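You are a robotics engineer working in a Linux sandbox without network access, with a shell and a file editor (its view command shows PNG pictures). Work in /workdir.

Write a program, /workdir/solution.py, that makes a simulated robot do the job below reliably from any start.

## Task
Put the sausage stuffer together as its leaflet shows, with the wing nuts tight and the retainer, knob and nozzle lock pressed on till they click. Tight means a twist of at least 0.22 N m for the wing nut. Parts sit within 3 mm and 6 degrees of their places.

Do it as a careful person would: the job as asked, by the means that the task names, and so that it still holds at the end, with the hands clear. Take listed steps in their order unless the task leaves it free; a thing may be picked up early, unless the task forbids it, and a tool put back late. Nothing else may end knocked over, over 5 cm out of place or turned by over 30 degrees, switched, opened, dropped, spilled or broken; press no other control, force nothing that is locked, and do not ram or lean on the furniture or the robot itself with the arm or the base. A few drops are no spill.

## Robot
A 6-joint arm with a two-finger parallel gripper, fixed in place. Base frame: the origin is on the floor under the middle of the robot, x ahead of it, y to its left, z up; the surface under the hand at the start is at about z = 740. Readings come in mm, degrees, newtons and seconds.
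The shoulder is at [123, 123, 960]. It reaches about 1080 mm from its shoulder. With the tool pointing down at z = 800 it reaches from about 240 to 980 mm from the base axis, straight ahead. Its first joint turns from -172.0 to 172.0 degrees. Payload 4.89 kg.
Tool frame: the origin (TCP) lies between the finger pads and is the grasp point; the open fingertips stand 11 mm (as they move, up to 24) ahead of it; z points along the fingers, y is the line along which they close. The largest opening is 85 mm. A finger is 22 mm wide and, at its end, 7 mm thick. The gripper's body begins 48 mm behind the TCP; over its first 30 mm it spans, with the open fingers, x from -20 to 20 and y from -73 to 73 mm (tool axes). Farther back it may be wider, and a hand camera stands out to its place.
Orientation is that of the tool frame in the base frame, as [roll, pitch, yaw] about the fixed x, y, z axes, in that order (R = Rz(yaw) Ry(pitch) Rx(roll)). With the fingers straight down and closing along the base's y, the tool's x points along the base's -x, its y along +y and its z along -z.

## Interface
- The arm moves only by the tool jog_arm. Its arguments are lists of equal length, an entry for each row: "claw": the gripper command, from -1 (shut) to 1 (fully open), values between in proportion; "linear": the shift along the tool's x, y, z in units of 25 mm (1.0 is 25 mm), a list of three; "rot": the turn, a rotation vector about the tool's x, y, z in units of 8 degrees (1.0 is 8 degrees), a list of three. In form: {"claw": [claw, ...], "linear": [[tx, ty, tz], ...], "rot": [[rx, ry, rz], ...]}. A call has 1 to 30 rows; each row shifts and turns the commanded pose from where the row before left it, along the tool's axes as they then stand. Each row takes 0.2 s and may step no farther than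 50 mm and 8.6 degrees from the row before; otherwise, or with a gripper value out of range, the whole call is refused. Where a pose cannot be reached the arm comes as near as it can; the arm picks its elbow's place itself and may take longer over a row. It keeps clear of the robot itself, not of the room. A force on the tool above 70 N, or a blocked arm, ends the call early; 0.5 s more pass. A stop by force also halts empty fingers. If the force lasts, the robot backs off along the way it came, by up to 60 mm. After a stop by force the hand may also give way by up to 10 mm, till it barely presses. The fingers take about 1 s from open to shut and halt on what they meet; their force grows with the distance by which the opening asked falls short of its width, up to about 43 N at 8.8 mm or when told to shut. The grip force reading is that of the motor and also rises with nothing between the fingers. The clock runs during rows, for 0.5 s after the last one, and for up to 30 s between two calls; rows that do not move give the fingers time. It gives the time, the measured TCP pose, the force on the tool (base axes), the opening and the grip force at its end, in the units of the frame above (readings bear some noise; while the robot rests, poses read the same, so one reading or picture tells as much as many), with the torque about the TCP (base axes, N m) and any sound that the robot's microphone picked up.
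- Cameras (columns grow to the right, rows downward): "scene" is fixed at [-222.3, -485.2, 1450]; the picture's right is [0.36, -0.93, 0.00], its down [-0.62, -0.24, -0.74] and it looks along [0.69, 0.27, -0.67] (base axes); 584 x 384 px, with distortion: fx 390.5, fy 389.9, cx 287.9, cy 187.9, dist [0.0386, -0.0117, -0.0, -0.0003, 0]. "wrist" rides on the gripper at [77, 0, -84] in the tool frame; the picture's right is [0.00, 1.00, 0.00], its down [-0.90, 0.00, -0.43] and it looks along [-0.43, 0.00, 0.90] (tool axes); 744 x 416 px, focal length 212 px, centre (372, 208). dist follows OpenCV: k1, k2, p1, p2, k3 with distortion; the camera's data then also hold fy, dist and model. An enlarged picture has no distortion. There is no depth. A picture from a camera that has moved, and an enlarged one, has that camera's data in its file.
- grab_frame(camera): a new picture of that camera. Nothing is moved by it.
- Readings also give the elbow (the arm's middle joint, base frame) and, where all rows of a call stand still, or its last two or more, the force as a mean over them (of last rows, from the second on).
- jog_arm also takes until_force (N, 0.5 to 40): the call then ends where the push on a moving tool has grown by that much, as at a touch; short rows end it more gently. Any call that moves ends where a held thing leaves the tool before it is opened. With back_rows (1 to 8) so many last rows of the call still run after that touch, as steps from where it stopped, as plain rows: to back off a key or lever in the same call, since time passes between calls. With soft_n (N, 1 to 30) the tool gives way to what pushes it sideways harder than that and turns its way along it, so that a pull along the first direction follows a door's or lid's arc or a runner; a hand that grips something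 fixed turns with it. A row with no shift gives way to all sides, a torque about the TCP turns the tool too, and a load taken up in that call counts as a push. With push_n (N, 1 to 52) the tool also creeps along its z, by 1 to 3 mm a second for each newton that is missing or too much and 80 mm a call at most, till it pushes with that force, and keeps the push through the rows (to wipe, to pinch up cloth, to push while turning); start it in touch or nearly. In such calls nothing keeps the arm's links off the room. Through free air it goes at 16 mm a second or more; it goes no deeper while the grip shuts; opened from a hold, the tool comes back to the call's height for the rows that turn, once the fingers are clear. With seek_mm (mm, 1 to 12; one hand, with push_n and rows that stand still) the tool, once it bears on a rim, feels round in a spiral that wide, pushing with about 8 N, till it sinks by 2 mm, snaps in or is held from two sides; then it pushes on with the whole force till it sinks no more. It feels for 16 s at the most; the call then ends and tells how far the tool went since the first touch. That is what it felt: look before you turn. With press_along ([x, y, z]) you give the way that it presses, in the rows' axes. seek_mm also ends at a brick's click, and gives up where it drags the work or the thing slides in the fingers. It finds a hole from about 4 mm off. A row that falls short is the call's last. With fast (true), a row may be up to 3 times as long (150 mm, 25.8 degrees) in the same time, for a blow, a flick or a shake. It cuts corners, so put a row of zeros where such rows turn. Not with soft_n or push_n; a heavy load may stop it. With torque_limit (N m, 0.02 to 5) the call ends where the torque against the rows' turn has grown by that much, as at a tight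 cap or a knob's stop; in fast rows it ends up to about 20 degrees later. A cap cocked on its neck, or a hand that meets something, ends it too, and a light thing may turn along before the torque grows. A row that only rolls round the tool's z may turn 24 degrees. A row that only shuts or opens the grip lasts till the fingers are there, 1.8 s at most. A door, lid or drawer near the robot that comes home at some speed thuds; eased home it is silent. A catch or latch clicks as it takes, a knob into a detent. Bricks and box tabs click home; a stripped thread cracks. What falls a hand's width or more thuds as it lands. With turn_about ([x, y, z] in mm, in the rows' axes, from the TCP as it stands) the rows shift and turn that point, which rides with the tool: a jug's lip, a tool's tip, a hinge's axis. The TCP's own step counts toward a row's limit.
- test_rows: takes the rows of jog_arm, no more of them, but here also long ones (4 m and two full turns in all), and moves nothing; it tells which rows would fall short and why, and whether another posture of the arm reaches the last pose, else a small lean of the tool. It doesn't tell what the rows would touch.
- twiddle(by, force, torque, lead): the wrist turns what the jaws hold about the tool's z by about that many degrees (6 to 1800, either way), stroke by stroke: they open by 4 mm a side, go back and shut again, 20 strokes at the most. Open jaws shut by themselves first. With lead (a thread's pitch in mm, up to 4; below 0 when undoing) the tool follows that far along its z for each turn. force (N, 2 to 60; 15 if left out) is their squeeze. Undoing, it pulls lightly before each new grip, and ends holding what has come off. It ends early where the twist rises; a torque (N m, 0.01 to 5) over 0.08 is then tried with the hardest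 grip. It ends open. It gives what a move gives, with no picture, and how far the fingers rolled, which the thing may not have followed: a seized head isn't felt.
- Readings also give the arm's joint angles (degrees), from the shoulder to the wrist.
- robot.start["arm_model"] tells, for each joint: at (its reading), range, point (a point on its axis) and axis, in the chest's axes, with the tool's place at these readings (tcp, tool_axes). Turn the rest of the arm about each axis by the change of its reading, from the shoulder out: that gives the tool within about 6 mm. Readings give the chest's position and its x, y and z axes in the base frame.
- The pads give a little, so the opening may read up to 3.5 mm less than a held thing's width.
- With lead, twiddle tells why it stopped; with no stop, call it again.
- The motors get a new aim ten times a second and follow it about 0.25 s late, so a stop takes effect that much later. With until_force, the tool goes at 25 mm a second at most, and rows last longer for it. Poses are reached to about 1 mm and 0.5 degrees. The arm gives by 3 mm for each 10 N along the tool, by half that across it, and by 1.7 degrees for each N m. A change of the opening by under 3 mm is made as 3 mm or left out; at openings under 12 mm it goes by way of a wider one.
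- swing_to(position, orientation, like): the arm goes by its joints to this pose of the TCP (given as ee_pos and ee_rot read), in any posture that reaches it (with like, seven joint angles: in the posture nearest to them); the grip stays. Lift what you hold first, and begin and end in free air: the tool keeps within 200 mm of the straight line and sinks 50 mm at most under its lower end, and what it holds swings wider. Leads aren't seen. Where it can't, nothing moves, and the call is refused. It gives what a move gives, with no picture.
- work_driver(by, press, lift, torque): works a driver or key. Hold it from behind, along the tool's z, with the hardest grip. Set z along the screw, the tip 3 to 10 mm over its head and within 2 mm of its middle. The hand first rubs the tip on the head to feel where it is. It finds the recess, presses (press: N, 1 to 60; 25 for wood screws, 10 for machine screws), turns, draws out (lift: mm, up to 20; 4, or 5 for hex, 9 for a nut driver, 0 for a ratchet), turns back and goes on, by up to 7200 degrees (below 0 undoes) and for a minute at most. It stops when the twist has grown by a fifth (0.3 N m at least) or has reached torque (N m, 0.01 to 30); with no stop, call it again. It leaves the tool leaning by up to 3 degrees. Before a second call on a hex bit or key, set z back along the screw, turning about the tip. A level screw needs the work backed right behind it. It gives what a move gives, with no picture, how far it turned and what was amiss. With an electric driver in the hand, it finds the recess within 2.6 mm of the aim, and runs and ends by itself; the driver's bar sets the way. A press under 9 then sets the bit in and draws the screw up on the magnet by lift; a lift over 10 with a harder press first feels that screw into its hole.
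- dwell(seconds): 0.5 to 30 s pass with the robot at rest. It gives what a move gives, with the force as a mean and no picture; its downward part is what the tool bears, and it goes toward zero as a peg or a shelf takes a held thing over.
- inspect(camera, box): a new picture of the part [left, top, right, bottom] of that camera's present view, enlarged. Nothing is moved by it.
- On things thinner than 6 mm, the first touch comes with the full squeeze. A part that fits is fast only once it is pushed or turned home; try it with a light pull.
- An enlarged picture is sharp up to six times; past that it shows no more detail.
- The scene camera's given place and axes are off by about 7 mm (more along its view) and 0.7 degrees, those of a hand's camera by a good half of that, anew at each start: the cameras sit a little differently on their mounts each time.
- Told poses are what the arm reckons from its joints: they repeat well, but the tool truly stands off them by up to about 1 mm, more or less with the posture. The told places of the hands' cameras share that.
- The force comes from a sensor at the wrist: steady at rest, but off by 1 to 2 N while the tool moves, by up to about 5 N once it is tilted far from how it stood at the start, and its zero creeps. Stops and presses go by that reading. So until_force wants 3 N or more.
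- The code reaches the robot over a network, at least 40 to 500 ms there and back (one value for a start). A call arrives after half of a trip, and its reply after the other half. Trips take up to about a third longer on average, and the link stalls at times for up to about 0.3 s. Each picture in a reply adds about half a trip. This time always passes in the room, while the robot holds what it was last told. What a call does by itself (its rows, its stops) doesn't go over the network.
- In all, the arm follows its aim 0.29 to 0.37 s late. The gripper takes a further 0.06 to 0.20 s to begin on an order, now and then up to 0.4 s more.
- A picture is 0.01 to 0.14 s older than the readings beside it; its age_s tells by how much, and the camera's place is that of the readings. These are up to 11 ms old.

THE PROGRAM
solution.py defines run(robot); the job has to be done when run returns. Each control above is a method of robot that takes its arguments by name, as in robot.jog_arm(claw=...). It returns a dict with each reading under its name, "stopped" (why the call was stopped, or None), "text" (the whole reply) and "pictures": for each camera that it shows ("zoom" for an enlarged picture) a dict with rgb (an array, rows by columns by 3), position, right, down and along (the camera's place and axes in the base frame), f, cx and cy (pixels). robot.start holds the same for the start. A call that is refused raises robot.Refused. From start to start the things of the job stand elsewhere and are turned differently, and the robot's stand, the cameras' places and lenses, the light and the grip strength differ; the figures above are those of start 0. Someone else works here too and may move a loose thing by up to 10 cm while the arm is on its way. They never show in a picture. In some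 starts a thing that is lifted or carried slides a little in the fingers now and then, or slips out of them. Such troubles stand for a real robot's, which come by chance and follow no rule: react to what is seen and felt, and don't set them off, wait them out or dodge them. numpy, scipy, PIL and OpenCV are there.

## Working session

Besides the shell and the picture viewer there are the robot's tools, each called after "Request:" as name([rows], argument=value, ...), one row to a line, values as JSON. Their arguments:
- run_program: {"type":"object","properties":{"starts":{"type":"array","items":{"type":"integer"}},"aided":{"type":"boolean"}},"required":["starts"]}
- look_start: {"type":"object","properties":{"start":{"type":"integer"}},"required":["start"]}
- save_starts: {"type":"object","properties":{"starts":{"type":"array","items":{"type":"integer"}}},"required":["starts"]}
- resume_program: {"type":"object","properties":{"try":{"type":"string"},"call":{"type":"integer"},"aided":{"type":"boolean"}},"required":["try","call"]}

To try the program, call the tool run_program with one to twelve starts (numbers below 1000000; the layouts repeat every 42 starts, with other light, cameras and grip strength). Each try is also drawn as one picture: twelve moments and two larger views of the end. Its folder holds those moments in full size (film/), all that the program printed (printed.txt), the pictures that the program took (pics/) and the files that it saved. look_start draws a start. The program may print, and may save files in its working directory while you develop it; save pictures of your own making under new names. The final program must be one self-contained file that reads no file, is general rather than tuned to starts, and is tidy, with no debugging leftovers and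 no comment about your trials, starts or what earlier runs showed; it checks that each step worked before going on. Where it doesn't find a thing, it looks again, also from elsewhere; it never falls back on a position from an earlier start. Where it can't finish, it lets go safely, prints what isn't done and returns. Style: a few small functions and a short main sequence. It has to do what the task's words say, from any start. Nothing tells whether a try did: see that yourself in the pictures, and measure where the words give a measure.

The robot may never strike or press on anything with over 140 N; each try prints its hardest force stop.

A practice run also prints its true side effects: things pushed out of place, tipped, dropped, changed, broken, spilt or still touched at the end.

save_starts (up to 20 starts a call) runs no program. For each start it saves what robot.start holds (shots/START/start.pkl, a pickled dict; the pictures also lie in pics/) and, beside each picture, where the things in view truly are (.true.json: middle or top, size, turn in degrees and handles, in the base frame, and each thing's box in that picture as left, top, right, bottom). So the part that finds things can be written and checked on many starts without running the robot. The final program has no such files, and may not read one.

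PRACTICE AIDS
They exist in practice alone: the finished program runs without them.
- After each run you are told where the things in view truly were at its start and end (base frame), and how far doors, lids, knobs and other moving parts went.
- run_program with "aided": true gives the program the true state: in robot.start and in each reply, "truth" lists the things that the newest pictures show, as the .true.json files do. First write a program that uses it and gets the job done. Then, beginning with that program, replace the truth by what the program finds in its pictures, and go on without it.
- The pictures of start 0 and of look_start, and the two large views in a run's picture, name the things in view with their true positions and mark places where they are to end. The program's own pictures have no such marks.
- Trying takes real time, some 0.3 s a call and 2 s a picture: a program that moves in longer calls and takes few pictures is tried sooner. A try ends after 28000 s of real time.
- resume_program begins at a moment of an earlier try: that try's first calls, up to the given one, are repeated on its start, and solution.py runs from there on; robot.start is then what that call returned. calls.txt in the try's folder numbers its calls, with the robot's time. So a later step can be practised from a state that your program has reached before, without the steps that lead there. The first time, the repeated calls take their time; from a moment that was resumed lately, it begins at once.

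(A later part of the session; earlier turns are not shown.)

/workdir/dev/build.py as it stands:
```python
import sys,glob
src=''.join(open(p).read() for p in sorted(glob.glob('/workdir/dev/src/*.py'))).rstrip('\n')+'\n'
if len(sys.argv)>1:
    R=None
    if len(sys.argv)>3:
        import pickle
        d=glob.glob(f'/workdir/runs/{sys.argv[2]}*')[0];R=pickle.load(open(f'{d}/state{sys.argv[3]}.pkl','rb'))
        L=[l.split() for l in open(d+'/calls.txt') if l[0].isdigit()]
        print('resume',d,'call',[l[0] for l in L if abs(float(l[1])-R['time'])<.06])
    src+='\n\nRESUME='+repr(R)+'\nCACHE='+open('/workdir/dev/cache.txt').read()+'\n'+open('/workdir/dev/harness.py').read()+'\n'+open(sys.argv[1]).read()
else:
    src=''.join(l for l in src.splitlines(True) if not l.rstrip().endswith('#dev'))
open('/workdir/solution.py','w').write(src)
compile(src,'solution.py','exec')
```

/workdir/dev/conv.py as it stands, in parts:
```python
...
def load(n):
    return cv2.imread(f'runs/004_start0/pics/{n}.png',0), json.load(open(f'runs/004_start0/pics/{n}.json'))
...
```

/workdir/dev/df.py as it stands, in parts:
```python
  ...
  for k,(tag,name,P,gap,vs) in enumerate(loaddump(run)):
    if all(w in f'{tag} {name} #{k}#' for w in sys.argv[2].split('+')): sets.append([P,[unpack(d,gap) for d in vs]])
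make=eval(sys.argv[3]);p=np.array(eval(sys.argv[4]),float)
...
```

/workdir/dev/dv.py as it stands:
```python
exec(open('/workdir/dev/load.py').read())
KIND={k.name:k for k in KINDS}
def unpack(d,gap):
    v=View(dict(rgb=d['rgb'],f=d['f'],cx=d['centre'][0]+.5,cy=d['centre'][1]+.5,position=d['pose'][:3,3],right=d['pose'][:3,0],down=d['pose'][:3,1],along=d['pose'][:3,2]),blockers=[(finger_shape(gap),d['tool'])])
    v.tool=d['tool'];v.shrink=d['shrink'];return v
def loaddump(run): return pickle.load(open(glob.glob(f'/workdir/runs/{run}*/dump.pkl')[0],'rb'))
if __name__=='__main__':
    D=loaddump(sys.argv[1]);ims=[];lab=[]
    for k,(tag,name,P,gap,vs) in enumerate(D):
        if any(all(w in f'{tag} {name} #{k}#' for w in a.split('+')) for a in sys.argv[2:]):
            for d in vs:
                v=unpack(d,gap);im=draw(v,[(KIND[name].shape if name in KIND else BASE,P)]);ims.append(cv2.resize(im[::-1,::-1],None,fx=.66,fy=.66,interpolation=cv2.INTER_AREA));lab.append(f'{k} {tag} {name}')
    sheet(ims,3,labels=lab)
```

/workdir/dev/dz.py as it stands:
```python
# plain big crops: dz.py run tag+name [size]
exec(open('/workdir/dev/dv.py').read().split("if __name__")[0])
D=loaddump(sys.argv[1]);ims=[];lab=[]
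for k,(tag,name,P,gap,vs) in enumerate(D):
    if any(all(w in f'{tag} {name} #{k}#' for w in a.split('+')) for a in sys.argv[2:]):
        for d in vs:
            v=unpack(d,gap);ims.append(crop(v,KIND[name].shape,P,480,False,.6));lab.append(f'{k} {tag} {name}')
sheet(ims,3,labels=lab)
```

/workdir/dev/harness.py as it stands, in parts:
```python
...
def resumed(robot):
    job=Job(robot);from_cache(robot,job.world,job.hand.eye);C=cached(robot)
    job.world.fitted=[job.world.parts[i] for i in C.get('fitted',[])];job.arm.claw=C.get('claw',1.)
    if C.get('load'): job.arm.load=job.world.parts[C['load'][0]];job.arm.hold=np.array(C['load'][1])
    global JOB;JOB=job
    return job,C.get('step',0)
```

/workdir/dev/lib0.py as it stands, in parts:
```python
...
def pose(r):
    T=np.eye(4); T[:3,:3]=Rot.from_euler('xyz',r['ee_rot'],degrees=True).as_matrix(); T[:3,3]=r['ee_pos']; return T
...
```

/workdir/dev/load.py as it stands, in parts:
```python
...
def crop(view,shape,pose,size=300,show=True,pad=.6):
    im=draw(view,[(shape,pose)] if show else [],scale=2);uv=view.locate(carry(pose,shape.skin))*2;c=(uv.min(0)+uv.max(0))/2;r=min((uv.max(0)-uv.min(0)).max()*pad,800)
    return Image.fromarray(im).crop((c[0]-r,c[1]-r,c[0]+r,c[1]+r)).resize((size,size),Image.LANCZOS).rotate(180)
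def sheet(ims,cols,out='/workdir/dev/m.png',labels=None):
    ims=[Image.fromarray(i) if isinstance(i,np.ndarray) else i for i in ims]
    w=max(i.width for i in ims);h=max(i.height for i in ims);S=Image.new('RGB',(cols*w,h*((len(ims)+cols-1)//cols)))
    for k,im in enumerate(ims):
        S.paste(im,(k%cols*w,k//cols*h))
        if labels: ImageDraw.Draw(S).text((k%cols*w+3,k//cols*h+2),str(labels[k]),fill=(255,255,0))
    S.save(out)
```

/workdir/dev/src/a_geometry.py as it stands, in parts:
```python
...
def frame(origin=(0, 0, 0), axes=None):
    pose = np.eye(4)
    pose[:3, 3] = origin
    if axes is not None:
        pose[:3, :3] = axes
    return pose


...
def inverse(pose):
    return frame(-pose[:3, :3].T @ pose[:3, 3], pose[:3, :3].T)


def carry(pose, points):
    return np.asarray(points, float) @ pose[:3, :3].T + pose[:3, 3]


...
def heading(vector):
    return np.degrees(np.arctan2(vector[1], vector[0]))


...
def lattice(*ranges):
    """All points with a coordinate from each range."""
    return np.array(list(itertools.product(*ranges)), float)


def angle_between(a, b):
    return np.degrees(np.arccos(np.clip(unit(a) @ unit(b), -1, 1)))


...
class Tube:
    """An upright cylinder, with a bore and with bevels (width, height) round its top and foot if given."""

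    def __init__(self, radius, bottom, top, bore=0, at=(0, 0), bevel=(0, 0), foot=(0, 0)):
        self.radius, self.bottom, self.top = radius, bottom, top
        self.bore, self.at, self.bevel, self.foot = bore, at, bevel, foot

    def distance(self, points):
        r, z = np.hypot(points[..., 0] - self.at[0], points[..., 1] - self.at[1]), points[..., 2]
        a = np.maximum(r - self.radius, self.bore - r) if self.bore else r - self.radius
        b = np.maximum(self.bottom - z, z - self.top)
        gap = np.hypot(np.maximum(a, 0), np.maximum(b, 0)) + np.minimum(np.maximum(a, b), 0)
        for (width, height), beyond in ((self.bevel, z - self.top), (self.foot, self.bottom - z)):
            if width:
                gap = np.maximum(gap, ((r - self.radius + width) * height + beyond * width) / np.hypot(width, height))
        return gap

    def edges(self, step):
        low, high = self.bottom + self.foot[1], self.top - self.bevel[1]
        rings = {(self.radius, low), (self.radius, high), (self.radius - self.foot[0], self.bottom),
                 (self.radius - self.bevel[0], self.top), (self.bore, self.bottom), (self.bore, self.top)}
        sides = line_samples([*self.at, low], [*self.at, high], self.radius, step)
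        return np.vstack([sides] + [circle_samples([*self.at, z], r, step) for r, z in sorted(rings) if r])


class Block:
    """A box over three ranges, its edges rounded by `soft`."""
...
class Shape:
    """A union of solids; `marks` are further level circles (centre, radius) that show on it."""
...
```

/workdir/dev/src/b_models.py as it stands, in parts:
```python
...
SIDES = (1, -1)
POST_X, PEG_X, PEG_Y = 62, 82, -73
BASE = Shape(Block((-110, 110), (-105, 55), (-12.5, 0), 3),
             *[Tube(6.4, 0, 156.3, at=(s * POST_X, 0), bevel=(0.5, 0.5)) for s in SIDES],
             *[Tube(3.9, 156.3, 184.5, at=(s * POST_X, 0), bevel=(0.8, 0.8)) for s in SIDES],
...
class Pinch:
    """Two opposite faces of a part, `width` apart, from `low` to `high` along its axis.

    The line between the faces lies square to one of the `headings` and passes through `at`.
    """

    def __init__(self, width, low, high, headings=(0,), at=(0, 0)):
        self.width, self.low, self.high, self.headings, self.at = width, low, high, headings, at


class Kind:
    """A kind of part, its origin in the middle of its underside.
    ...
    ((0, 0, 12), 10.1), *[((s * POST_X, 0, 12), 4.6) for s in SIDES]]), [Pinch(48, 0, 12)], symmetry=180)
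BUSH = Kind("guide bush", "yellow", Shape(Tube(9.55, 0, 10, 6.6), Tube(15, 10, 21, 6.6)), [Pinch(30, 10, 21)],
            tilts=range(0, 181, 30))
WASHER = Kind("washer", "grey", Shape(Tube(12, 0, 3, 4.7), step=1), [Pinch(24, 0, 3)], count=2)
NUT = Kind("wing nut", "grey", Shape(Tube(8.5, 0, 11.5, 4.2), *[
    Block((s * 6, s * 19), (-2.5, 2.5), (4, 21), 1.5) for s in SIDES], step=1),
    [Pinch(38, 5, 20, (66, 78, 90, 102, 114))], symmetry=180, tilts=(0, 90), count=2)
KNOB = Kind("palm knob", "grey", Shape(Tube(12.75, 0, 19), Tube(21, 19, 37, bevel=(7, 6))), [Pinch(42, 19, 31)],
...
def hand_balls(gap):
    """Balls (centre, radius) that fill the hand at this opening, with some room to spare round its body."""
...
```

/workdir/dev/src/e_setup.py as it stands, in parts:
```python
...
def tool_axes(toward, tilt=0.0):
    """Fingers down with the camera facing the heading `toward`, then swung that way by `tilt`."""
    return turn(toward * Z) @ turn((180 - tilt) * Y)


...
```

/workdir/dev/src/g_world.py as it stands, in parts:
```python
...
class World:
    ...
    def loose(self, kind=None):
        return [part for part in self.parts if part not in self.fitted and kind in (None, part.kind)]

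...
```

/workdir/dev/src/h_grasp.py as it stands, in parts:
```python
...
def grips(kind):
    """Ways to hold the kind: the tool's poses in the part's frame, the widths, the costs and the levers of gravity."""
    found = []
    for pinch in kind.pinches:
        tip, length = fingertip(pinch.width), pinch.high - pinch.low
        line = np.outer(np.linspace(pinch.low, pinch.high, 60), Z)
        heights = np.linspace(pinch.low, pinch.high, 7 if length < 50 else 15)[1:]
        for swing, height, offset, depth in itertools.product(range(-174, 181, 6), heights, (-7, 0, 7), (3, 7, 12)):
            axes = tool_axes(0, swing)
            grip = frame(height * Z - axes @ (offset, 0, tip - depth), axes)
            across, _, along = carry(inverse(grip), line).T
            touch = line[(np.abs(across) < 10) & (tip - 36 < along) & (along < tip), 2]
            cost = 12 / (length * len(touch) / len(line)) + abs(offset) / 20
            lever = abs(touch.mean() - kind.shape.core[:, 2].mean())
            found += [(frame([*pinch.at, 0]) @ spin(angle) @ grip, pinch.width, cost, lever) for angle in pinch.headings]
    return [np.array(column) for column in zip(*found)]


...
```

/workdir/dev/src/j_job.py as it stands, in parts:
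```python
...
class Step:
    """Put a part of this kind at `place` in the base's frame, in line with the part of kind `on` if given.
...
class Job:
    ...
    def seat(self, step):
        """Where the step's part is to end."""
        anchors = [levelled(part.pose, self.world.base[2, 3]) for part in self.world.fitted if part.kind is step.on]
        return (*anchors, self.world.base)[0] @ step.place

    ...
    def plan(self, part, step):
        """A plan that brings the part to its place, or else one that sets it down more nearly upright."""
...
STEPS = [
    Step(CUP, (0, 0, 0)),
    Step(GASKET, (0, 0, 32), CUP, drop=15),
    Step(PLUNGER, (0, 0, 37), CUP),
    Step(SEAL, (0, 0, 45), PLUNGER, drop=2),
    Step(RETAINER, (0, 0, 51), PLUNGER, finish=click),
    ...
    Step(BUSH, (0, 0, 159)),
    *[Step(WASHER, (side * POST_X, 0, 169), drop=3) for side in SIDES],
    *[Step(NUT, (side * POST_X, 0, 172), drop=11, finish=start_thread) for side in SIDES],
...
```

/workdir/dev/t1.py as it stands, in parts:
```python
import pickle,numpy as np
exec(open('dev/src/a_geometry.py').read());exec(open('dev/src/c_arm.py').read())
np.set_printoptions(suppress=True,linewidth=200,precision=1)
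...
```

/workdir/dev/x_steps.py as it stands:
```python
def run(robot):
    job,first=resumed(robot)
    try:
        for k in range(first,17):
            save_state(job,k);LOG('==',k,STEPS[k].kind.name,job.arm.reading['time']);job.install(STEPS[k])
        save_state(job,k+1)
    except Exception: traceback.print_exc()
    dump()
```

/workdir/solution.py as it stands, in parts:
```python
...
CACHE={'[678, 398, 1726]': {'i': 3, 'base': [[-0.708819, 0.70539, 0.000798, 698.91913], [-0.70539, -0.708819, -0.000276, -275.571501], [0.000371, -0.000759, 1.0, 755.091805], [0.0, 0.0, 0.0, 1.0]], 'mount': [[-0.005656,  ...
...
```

View /workdir/dev/m.png

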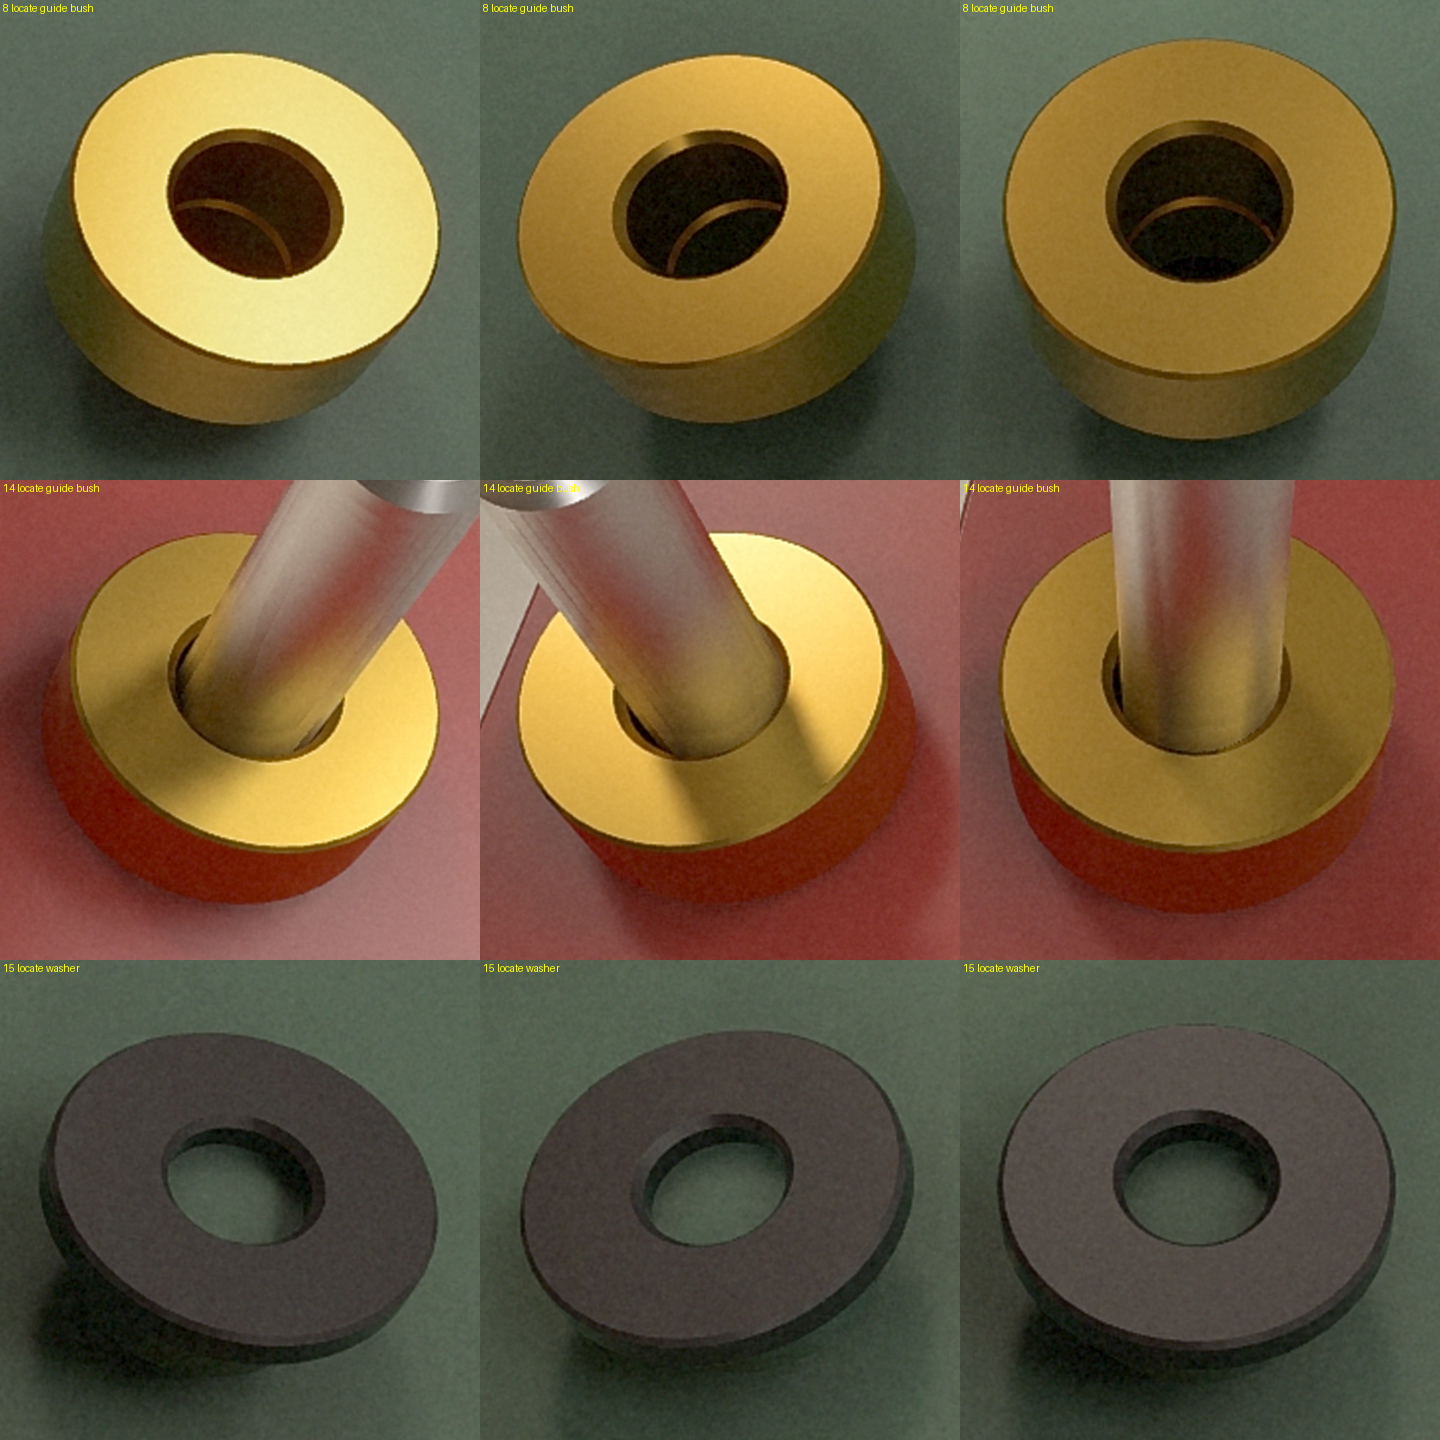

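```bash
cd /workdir/dev; export OMP_NUM_THREADS=1; python - <<'EOF'
p='src/a_geometry.py';s=open(p).read()
s=s.replace('''    """An upright cylinder, with a bore and with bevels (width, height) round its top and foot if given."""

    def __init__(self, radius, bottom, top, bore=0, at=(0, 0), bevel=(0, 0), foot=(0, 0)):
        self.radius, self.bottom, self.top = radius, bottom, top
        self.bore, self.at, self.bevel, self.foot = bore, at, bevel, foot
''','''    """An upright cylinder. It may have a bore with a chamfered `mouth`, and bevels (width, height) at top and foot."""

    def __init__(self, radius, bottom, top, bore=0, at=(0, 0), bevel=(0, 0), foot=(0, 0), mouth=0):
        self.radius, self.bottom, self.top = radius, bottom, top
        self.bore, self.at, self.bevel, self.foot, self.mouth = bore, at, bevel, foot, mouth
''')
s=s.replace('''                gap = np.maximum(gap, ((r - self.radius + width) * height + beyond * width) / np.hypot(width, height))
        return gap
''','''                gap = np.maximum(gap, ((r - self.radius + width) * height + beyond * width) / np.hypot(width, height))
        return np.maximum(gap, (self.bore + self.mouth - r + b) / np.sqrt(2)) if self.mouth else gap
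''')
s=s.replace('''                 (self.radius - self.bevel[0], self.top), (self.bore, self.bottom), (self.bore, self.top)}
''','''                 (self.radius - self.bevel[0], self.top), (self.bore, self.bottom + self.mouth),
                 (self.bore, self.top - self.mouth), *((self.bore + self.mouth, z) for z in (self.bottom, self.top))}
''')
open(p,'w').write(s)
EOF
python df.py 014 locate+washer 'lambda r,h,b,c,m:Shape(Tube(r,0,h,b,bevel=(c,c),foot=(c,c),mouth=m),step=1)' 12,3,4.4,.4,.7 &
python df.py 014 locate+bush 'lambda h,R,H,b,c,m:Shape(Tube(9.55,0,h,b),Tube(R,h,H,b,bevel=(c,c),foot=(c,c),mouth=m))' 10,15,21,6.5,.4,.7; wait
```

```text
[12.   3.   4.4  0.4  0.7] -0.7954389439984629
0.4 [12.   3.   4.4  0.4  0.7] -0.795
0.2 [12.   3.   4.4  0.4  0.7] -0.795
0.1 [12.   3.1  4.4  0.4  0.6] -0.805
[10.  15.  21.   6.5  0.4  0.7] -0.6058238508661951
0.4 [ 9.6 15.  20.6  6.5  0.4  0.7] -0.622
0.05 [12.    3.1   4.4   0.45  0.65] -0.816
[ 315.96 -330.25  758.5 ] 0.15502341090419502
0.2 [ 9.4 15.  20.6  6.5  0.4  0.7] -0.627
0.1 [ 9.4 15.  20.6  6.3  0.4  0.8] -0.64
0.05 [ 9.35 15.   20.5   6.35  0.35  0.8 ] -0.649
[ 363.13 -566.17  750.4 ] 0.07618055025793273
[ 628.33 -275.54  914.81] 0.29560223900413535
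```

```bash
cd /workdir/dev; python - <<'EOF'
p='src/b_models.py';s=open(p).read()
s=s.replace('''BUSH = Kind("guide bush", "yellow", Shape(Tube(9.55, 0, 10, 6.6), Tube(15, 10, 21, 6.6)), [Pinch(30, 10, 21)],
            tilts=range(0, 181, 30))
WASHER = Kind("washer", "grey", Shape(Tube(12, 0, 3, 4.7), step=1), [Pinch(24, 0, 3)], count=2)''','''BUSH = Kind("guide bush", "yellow", Shape(Tube(9.55, 0, 10, 6.4), Tube(15, 10, 21, 6.4, **CHAMFERS)),
            [Pinch(30, 10, 21)], tilts=range(0, 181, 30))
WASHER = Kind("washer", "grey", Shape(Tube(12, 0, 3, 4.4, **CHAMFERS), step=1), [Pinch(24, 0, 3)], count=2)''')
s=s.replace('''POST_X, PEG_X, PEG_Y = 62, 82, -73
''','''POST_X, PEG_X, PEG_Y = 62, 82, -73
CHAMFERS = dict(bevel=(0.4, 0.4), foot=(0.4, 0.4), mouth=0.7)
''')
open(p,'w').write(s)
p='src/h_grasp.py';s=open(p).read()
s=s.replace('''            touch = line[(np.abs(across) < 10) & (tip - 36 < along) & (along < tip), 2]
            cost = 12 / (length * len(touch) / len(line)) + abs(offset) / 20
            lever = abs(touch.mean() - kind.shape.core[:, 2].mean())
''','''            touch = (np.abs(across) < 10) & (tip - 36 < along) & (along < tip)
            cost = 12 / (length * touch.mean()) + 4 / (tip - along[touch].mean()) + abs(offset) / 20
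            lever = abs(line[touch, 2].mean() - kind.shape.core[:, 2].mean())
''')
s=s.replace("(-7, 0, 7), (3, 7, 12))","(-7, 0, 7), (3, 5, 8, 12))")
open(p,'w').write(s)
p='src/j_job.py';s=open(p).read()
s=s.replace("Step(WASHER, (side * POST_X, 0, 169), drop=3)","Step(WASHER, (side * POST_X, 0, 169), drop=6)")
open(p,'w').write(s)
EOF
python build.py x_steps.py 014 8
```

```text
resume /workdir/runs/014_start0 call ['480']
```

Request:
resume_program(try="014_start0", call=480, aided=true)

```text
start 0: the program ran to its end; ended at 1198 s after 295 calls; force stops 0; side effects: none; picture: runs/015_start0/film.png
truly, at the start (base frame, mm): outlet cup middle [748.0, -74.0, 774.0], turned -136.0 degrees; gasket middle [785.0, 117.0, 760.0], turned -136.0 degrees; plunger middle [827.0, -154.0, 839.0], turned -136.0 degrees; piston seal middle [724.0, 58.0, 761.0], turned -136.0 degrees; barrel middle [885.0, -28.0, 810.0], turned -135.0 degrees; cross head middle [838.0, 32.0, 756.0], turned 37.0 degrees; guide bush middle [363.0, -566.0, 760.0], turned -63.0 degrees; washer middle [367.0, -282.0, 759.0], turned -137.0 degrees; washer middle [316.0, -330.0, 759.0], turned -137.0 degrees; steel nozzle middle [168.0, -470.0, 752.0], turned 50.0 degrees; wide nozzle middle [445.0, -457.0, 792.0], turned 70.0 degrees; thin nozzle middle [396.0, -359.0, 782.0], turned -142.0 degrees; retainer disc middle [679.0, 14.0, 755.0], turned -120.0 degrees; wing nut middle [553.0, -442.0, 758.0], turned -94.0 degrees; wing nut middle [363.0, -425.0, 758.0], turned 49.0 degrees; palm knob middle [493.0, -496.0, 768.0], turned 31.0 degrees
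truly, at the end (base frame, mm): outlet cup middle [619.0, -265.0, 779.0], turned -136.0 degrees; barrel middle [629.0, -276.0, 852.0], turned -52.0 degrees; steel nozzle middle [168.0, -470.0, 752.0], turned 50.0 degrees; wide nozzle middle [445.0, -457.0, 792.0], turned 70.0 degrees; thin nozzle middle [396.0, -359.0, 782.0], turned -142.0 degrees; wing nut middle [354.0, -431.0, 758.0], turned 46.0 degrees; palm knob middle [493.0, -496.0, 768.0], turned 31.0 degrees; nozzle lock middle [290.0, -371.0, 758.0], turned 57.0 degrees; nozzle board middle [387.0, -435.0, 753.0], turned -137.0 degrees; stuffer base middle [611.0, -257.0, 841.0], turned -135.0 degrees; stuffer leaflet middle [780.0, -427.0, 873.0], turned -135.0 degrees
0.38  0.  ] gap 23.2 37.6
  locate washer 0.95 moved [0.56 0.5  0.39] tilt 1.1 at [-62.77   0.03 169.39]
  result [-0.77  0.03  0.39]
== 10 wing nut 820.2
  locate wing nut 0.88 moved [-0.23 -2.73 -0.02] tilt 90.1 at [166.69  74.22   2.61]
  plan False 8.5 tilt 37 origin in tool [-7.16  0.   30.05]
  peek open 0.86 [-0.31  0.1   0.12  0.1   0.54  0.14] gap 48.1 0.1
  peek shut 0.50 [-0.31 -0.16 -0.06  0.6   0.15  0.83] gap 28.1 0.6
  peek lifted 0.32 [-1.42  0.02  2.48  2.32  0.82  3.22] gap 28.1 0.0
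  peek hover 0.20 [ 0.39 -0.11 -0.16 -2.19  0.12 -3.04] gap 28.1 0.0
  lower -0.7 off [ 0.4  -0.53] [1.6, 0.3, 1.4] [-0.07, 0.12, 0.09] None None
  peek down 0.21 [-0.21 -0.17  0.1   0.35 -0.37  0.48] gap 28.1 0.1
  locate wing nut 0.06 moved [11.73 -3.35  6.97] tilt 17.9 at [377.99  67.52   1.11]
  found 1 wing nut 0.67 [174.  72.   3.] 91
  found 1 wing nut 0.63 [297. -82.   2.] 93
  locate wing nut 0.86 moved [-0.05 -0.1  -0.09] tilt 89.8 at [167.24  78.95   2.52]
  plan False 8.7 tilt 6 origin in tool [-17.5    0.    19.76]
  peek open 0.84 [-0.41  0.1   0.25 -0.    0.74  0.85] gap 48.1 0.0
  peek shut 0.45 [-2.25 -0.4   2.83  0.03 -3.11  0.53] gap 28.1 1.2
  peek lifted 0.35 [ 1.17 -0.05 -1.9   0.04 -4.42  0.91] gap 28.1 0.2
  peek hover 0.14 [ 0.69 -0.03 -0.98  0.01 -1.08  0.27] gap 28.1 0.0
  lower -0.7 off [-0.02 -0.41] [-0.2, -0.2, 0.8] [0.0, 0.0, -0.01] None None
  peek down 0.17 [ 0.24  0.15 -0.28  0.    0.21  0.44] gap 28.1 0.0
  locate wing nut 0.27 moved [ 7.05  1.79 20.79] tilt 88.9 at [370.17  58.05  22.83]
  found 1 wing nut 0.67 [178.  77.   2.] 90
  locate wing nut 0.66 moved [0.36 0.49 0.12] tilt 93.1 at [296.92 -92.16   2.64]
  plan False 8.8 tilt 27 origin in tool [-11.27  -0.    27.89]
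  peek open 0.84 [-1.02  0.28  0.55  0.38  3.73  0.84] gap 48.1 0.0
  peek shut 0.50 [-1.45  0.63  1.56  0.54  0.51  1.19] gap 26.7 6.1
  peek lifted 0.30 [-4.59  0.03  5.31 -1.88 -2.69 -4.17] gap 27.5 0.0
Traceback (most recent call last):
  File "solution.py", line 1370, in run
    save_state(job,k);LOG('==',k,STEPS[k].kind.name,job.arm.reading['time']);job.install(STEPS[k])
                                                                             ~~~~~~~~~~~^^^^^^^^^^
  File "solution.py", line 1267, in install
    hand.hover(plan.goal @ inverse(arm.hold))
    ~~~~~~~~~~^^^^^^^^^^^^^^^^^^^^^^^^^^^^^^^
  File "solution.py", line 1047, in hover
    raise Trouble("there is no clear way for the arm")
<run_path>.Trouble: there is no clear way for the arm
```

```bash
cd /workdir/dev; head -26 ../runs/015_start0/printed.txt; python dz.py 015 'locate+nut' >/dev/null; python - <<'EOF'
exec(open('/workdir/dev/dv.py').read().split("if __name__")[0])
D=loaddump('015');print([(k,d[0]) for k,d in enumerate(D) if 'nut' in d[1]])
ims=[];lab=[]
ks=[k for k,d in enumerate(D) if 'nut' in d[1] and d[0] in('open','shut')]
k0=[k for k,d in enumerate(D) if 'nut' in d[1]][0]
for k in [k0]+ks:
    tag,name,P,gap,vs=D[k]
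    for d in vs:
        v=unpack(d,gap);ims.append(crop(v,KIND[name].shape,P,480,True,.75));lab.append(f'{k} {tag} {name}')
sheet(ims,3,labels=lab)
EOF
```

```text
== 8 washer 695.0
  locate washer 0.92 moved [0.23 0.28 0.7 ] tilt 1.9 at [ 259.59 -182.36    2.54]
  plan True 5.1 tilt 2 origin in tool [ 0.   -0.   21.04]
  peek open 0.87 [ 0.   -0.04 -0.07  1.6   1.07  0.  ] gap 34.5 0.2
  peek shut 0.83 [-0.76 -0.07  0.39  1.8   0.4   0.  ] gap 24.1 35.5
  peek lifted 0.87 [-0.41 -0.1  -0.06  2.29  0.65  0.  ] gap 24.1 35.8
  peek hover 0.90 [-0.23 -0.07 -0.32  1.78  0.64  0.  ] gap 24.1 35.4
  lower -1.2 off [ 0.05 -0.45] [0.5, 0.1, 0.3] [-0.02, 0.08, 0.0] None None
  peek down 0.89 [-0.29 -0.09 -0.29  1.73  0.37  0.  ] gap 24.1 35.2
  locate washer 0.94 moved [-0.37 -0.15  0.42] tilt 0.5 at [ 62.36  -0.17 169.42]
  result [ 0.36 -0.17  0.42]
== 9 washer 756.4
  locate washer 0.92 moved [0.32 0.36 0.88] tilt 0.6 at [ 189.45 -180.42    2.58]
  plan True 5.1 tilt 1 origin in tool [ 0.    0.   21.04]
  peek open 0.87 [ 0.19 -0.1  -0.09  0.11  0.58 -0.  ] gap 33.6 0.1
  peek shut 0.84 [ 0.1  -0.04 -0.07 -0.22  0.34  0.  ] gap 23.2 36.9
  peek lifted 0.88 [ 0.15 -0.05 -0.12 -0.03  0.58 -0.  ] gap 23.2 37.7
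  peek hover 0.90 [ 0.44 -0.06 -0.55 -0.43  0.6   0.  ] gap 23.2 37.3
  lower -1.0 off [ 0.62 -0.12] [0.1, -0.2, -0.2] [0.04, 0.02, -0.01] None None
  peek down 0.87 [ 0.34 -0.06 -0.45 -0.5   0.38  0.  ] gap 23.2 37.6
  locate washer 0.95 moved [0.56 0.5  0.39] tilt 1.1 at [-62.77   0.03 169.39]
  result [-0.77  0.03  0.39]
== 10 wing nut 820.2
  locate wing nut 0.88 moved [-0.23 -2.73 -0.02] tilt 90.1 at [166.69  74.22   2.61]
  plan False 8.5 tilt 37 origin in tool [-7.16  0.   30.05]
  peek open 0.86 [-0.31  0.1   0.12  0.1   0.54  0.14] gap 48.1 0.1
[(14, 'locate'), (15, 'open'), (16, 'shut'), (17, 'lifted'), (18, 'hover'), (19, 'down'), (20, 'locate'), (21, 'locate'), (22, 'open'), (23, 'shut'), (24, 'lifted'), (25, 'hover'), (26, 'down'), (27, 'locate'), (28, 'locate'), (29, 'open'), (30, 'shut'), (31, 'lifted')]
```

View /workdir/dev/m.png

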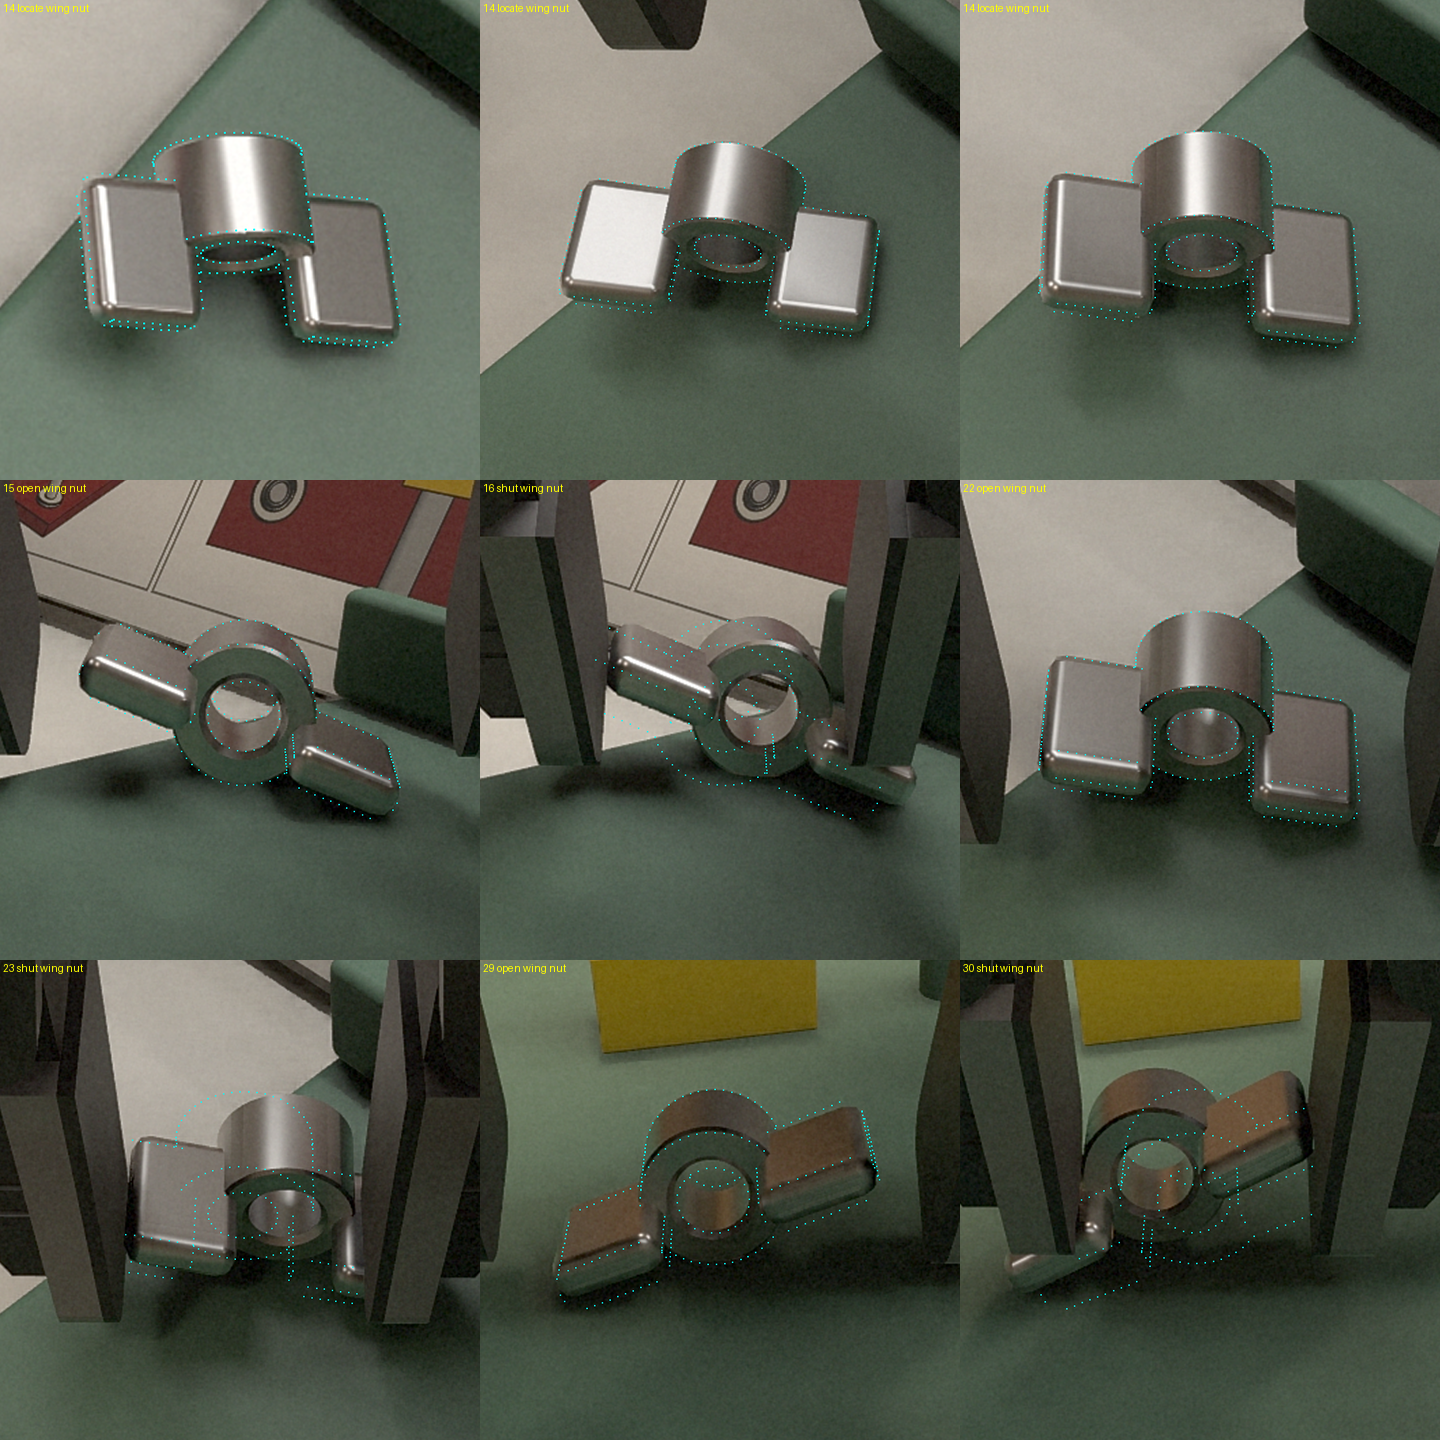

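```bash
cd /workdir/dev; export OMP_NUM_THREADS=1; sed -i "s/if all(w in f'{tag} {name} #{k}#' for w in sys.argv\[2\].split('+')): sets/if any(all(w in f'{tag} {name} #{k}#' for w in a.split('+')) for a in sys.argv[2].split(',')): sets/" df.py
timeout 560 python df.py 015 '#14#,#21#' 'lambda r,h,b,x0,x1,t,z0,z1,so:Shape(Tube(r,0,h,b,mouth=.7),*[Block((s*x0,s*x1),(-t,t),(z0,z1),so) for s in SIDES],step=1)' 8.5,11.5,4.2,6,19,2.5,4,20.5,1.5 &
python - <<'EOF'
import pickle
s=pickle.load(open('/workdir/shots/0/start.pkl','rb'));print(s['arm_model']['range'],s['arm_model']['at']); print([k for k in s])
EOF
wait
```

```text
[[-170.0, 170.0], [-95.0, 112.0], [0.0, 0.0], [2.0, 164.0], [-66.0, 273.0], [-170.0, 170.0], [-175.0, 175.0]] [-26.95, 3.32, 0.0, 107.2, 110.5, 90.0, -26.95]
['stopped', 'text', 'time', 'ee_pos', 'ee_rot', 'wrist_force', 'torque', 'finger_gap', 'finger_force', 'joint angles', 'elbow', 'chest position', 'chest axes', 'pictures', 'arm_model']
[ 8.5 11.5  4.2  6.  19.   2.5  4.  20.5  1.5] -0.5034053790978021
0.4 [ 8.5 11.5  4.6  6.  19.   2.5  4.  20.5  1.5] -0.521
0.2 [ 8.5 11.5  4.4  6.2 18.6  2.5  3.8 20.3  1.5] -0.562
0.1 [ 8.5 11.5  4.4  6.2 18.7  2.5  3.8 20.4  1.6] -0.571
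0.05 [ 8.5 11.5  4.4  6.2 18.7  2.5  3.8 20.4  1.6] -0.571
[ 562.7  -445.59  758.2 ] 88.7026084575318
[ 565.66 -449.42  758.13] 90.32965439376896
```

```bash
cd /workdir/dev; python - <<'EOF'
p='src/b_models.py';s=open(p).read()
s=s.replace('''    The line between the faces lies square to one of the `headings` and passes through `at`.
    """

    def __init__(self, width, low, high, headings=(0,), at=(0, 0)):
        self.width, self.low, self.high, self.headings, self.at = width, low, high, headings, at
''','''    The fingers close square to one of the `headings` and about `at`; they touch `skew` to either side of there.
    """

    def __init__(self, width, low, high, headings=(0,), at=(0, 0), skew=0):
        self.width, self.low, self.high, self.headings, self.at, self.skew = width, low, high, headings, at, skew
''')
s=s.replace('''NUT = Kind("wing nut", "grey", Shape(Tube(8.5, 0, 11.5, 4.2), *[
    Block((s * 6, s * 19), (-2.5, 2.5), (4, 21), 1.5) for s in SIDES], step=1),
    [Pinch(38, 5, 20, (66, 78, 90, 102, 114))], symmetry=180, tilts=(0, 90), count=2)''','''NUT = Kind("wing nut", "grey", Shape(Tube(8.5, 0, 11.5, 4.4, mouth=0.7), *[
    Block((s * 6.2, s * 18.7), (-2.5, 2.5), (3.8, 20.4), 1.6) for s in SIDES], step=1),
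    [Pinch(37.4 - abs(roll) / 15, 5, 19, [90 + roll], skew=abs(roll) / 3.6) for roll in (-20, -10, 0, 10, 20)],
    symmetry=180, tilts=(0, 90), count=2)''')
open(p,'w').write(s)
p='src/h_grasp.py';s=open(p).read()
a=s.index("        line = np.outer");b=s.index("            found += ")
s=s[:a]+'''        lines = lattice((-pinch.skew, pinch.skew), [0], np.linspace(pinch.low, pinch.high, 60)).reshape(2, -1, 3)
        heights = np.linspace(pinch.low, pinch.high, 7 if length < 50 else 15)[1:]
        depths = np.add((3, 5, 8, 12), pinch.skew) if pinch.skew < 3 else pinch.skew + np.arange(2, 7)
        for swing, height, offset, depth in itertools.product(range(-174, 181, 6), heights, (-7, 0, 7), depths):
            axes = tool_axes(0, swing)
            grip = frame(height * Z - axes @ (offset, 0, tip - depth), axes)
            across, _, along = np.moveaxis(carry(inverse(grip), lines), 2, 0)
            touch = (np.abs(across) < 10) & (tip - 36 < along) & (along < tip)
            if not touch.any(1).all():
                continue
            cost = 12 / (length * touch.mean(1).min()) + 4 / (tip - along[touch].mean()) + abs(offset) / 20
            cost += pinch.skew / 5
            lever = abs(lines[touch, 2].mean() - kind.shape.core[:, 2].mean())
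'''+s[b:]
open(p,'w').write(s)
EOF
cat off.py t20.py
```

```text
exec(open('/workdir/dev/load.py').read())
KIND={k.name:k for k in KINDS}
class FakeRobot:
    def __init__(s,i): s.start=pickle.load(open(f'/workdir/shots/{i}/start.pkl','rb'))
def offline(i):
    W=pickle.load(open(f'/workdir/dev/world{i}.pkl','rb'));arm=Arm(FakeRobot(i));world=World();base=W['base']
    world.fixtures=[(BASE,base),(LEAFLET,base@LEAFLET_POSE),(TABLE,raised(base,-15.5))]+[(MAT,P) for P in W['mats']]
    world.parts=[Part(KIND[n],P) for n,P in W['parts']]
    return arm,world,Pilot(arm,world),base
exec(open('/workdir/dev/off.py').read())
STEPS=[(CUP,frame(),0,20),(GASKET,frame(32*Z),15,20),(PLUNGER,frame(37*Z),0,25),(SEAL,frame(45*Z),2,185),(RETAINER,frame(50*Z),0,180),(BARREL,frame(37*Z),0,190),(HEAD,frame(157*Z),0,70),(BUSH,frame(159*Z),0,70),
 (WASHER,frame((62,0,169)),4,25),(WASHER,frame((-62,0,169)),4,25),(NUT,frame((62,0,172)),10,20),(NUT,frame((-62,0,172)),10,20),(KNOB,frame(200*Z),0,30),(STEEL,frame((0,-50.5,17),turn(90*X)),0,45),(LOCK,frame((0,-42,32)),0,25),(WIDE,frame((-82,-73,0)),0,35),(THIN,frame((82,-73,0)),0,35)]
for i in map(int,sys.argv[1:]):
    arm,world,pilot,base=offline(i);done=[];print('start',i)
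    for p in world.parts:
        if p.pose[2,2]>.99 : p.pose=frame(p.pose[:3,3],turn(heading(p.pose[:3,0])*Z))
    for kind,G,drop,rise in STEPS:
        c=[p for p in world.parts if p.kind is kind and p not in done]
        if not c: continue
        p=c[0];t=time.time();G=base@G
        goals=kind.variants(raised(G,drop)) if kind is not NUT else [raised(G,drop)@spin(a) for a in range(0,360,15)]
        pl=plan_grip(pilot,p,goals,rise)
        if pl:
            g=inverse(pl.start)@pl.pick;pp=pl.goal@g;hb=hand_balls(round(pl.width));low=(carry(pl.pick,hb[:,:3])[:,2]-hb[:,3]).min()-carry(p.pose,p.shape.skin)[:,2].min()
            print(f"  {kind.name:14s} {time.time()-t:4.1f}s cost {pl.cost:4.1f} parttilt {angle_between(p.pose[:3,2],Z):3.0f} pick {angle_between(pl.pick[:3,2],-Z):3.0f} place {angle_between(pp[:3,2],-Z):3.0f} cam {heading(inverse(base)[:3,:3]@pp[:3,0]):4.0f} {'low ' if pp[2,0]<-.05 else 'high' if pp[2,0]>.05 else '    '} origin in tool {inverse(g)[:3,3].round(1)} tips over foot {low:.1f}",flush=True)
        else: print(f"  {kind.name:14s} {time.time()-t:4.1f}s NONE parttilt {angle_between(p.pose[:3,2],Z):3.0f}",flush=True)
        p.pose=G;done.append(p)
```

```bash
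cd /workdir/dev; export OMP_NUM_THREADS=1; cat > off.py <<'EOF'
exec(open('/workdir/dev/load.py').read())
RESUME=None;CACHE=eval(open('/workdir/dev/cache.txt').read());exec(open('/workdir/dev/harness.py').read())
class FakeRobot:
    def __init__(s,i): s.start=pickle.load(open(f'/workdir/shots/{i}/start.pkl','rb'))
    def grab_frame(s,camera): return s.start
def offline(i): return resumed(FakeRobot(i))[0]
EOF
cat > t22.py <<'EOF'
exec(open('/workdir/dev/off.py').read())
only=sys.argv[1].split(',')
for i in map(int,sys.argv[2:]):
    job=offline(i);world=job.world;base=world.base;print('start',i)
    for step in STEPS:
        kind=step.kind;c=world.loose(kind)
        if not c: continue
        p=c[0]
        for rep in range(4 if any(o in kind.name for o in only) else 0):
            t=time.time()
            try: pl,direct=job.plan(p,step)
            except Trouble as e: print('  ',e,angle_between(p.pose[:3,2],Z));break
            g=inverse(pl.start)@pl.pick;pp=pl.goal@g;hb=hand_balls(round(pl.width));low=(carry(pl.pick,hb[:,:3])[:,2]-hb[:,3]).min()-carry(p.pose,p.shape.skin)[:,2].min()
            print(f"  {kind.name:14s} {time.time()-t:4.1f}s {'D' if direct else 'r'} cost {pl.cost:4.1f} w {pl.width:.1f} parttilt {angle_between(p.pose[:3,2],Z):3.0f} pick {angle_between(pl.pick[:3,2],-Z):3.0f} lean {np.degrees(np.arcsin(pl.pick[2,1])):3.0f} place {angle_between(pp[:3,2],-Z):3.0f} cam {heading(inverse(base)[:3,:3]@pp[:3,0]):4.0f} {'low ' if pp[2,0]<-.05 else 'high' if pp[2,0]>.05 else '    '} origin in tool {inverse(g)[:3,3].round(1)} tips over foot {low:.1f}",flush=True)
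            p.pose=pl.goal
            if direct: break
        p.pose=job.seat(step);world.fitted.append(p)
EOF
python t22.py nut 0 1 2 3 4 & python t22.py nut 5 6 7 8 9 > /tmp/o; wait; cat /tmp/o
```

```text
start 0
  wing nut       121.6s r cost  2.6 w 37.4 parttilt  92 pick   3 lean   3 place   0 cam  -45      origin in tool [-9.7  0.  17.8] tips over foot 2.0
  wing nut        9.6s r cost  5.7 w 37.4 parttilt  90 pick  54 lean   0 place  36 cam  -45 high origin in tool [-2.8 -0.  31.3] tips over foot -3.5
  wing nut        0.4s D cost  1.4 w 37.4 parttilt   0 pick   0 lean   0 place   0 cam  -45      origin in tool [ 0.   0.  26.8] tips over foot 4.0
  wing nut       26.5s r cost  8.1 w 37.4 parttilt  93 pick  27 lean   2 place  66 cam  -75 high origin in tool [-10.4  -0.   25.6] tips over foot 1.6
  wing nut        0.6s D cost  1.4 w 37.4 parttilt   0 pick   0 lean   0 place   0 cam  -45      origin in tool [ 0.   0.  26.8] tips over foot 4.0
Still running in the background as job /tmp/bash_jobs.1000/6a313026e2c0 (pid 3941).
```

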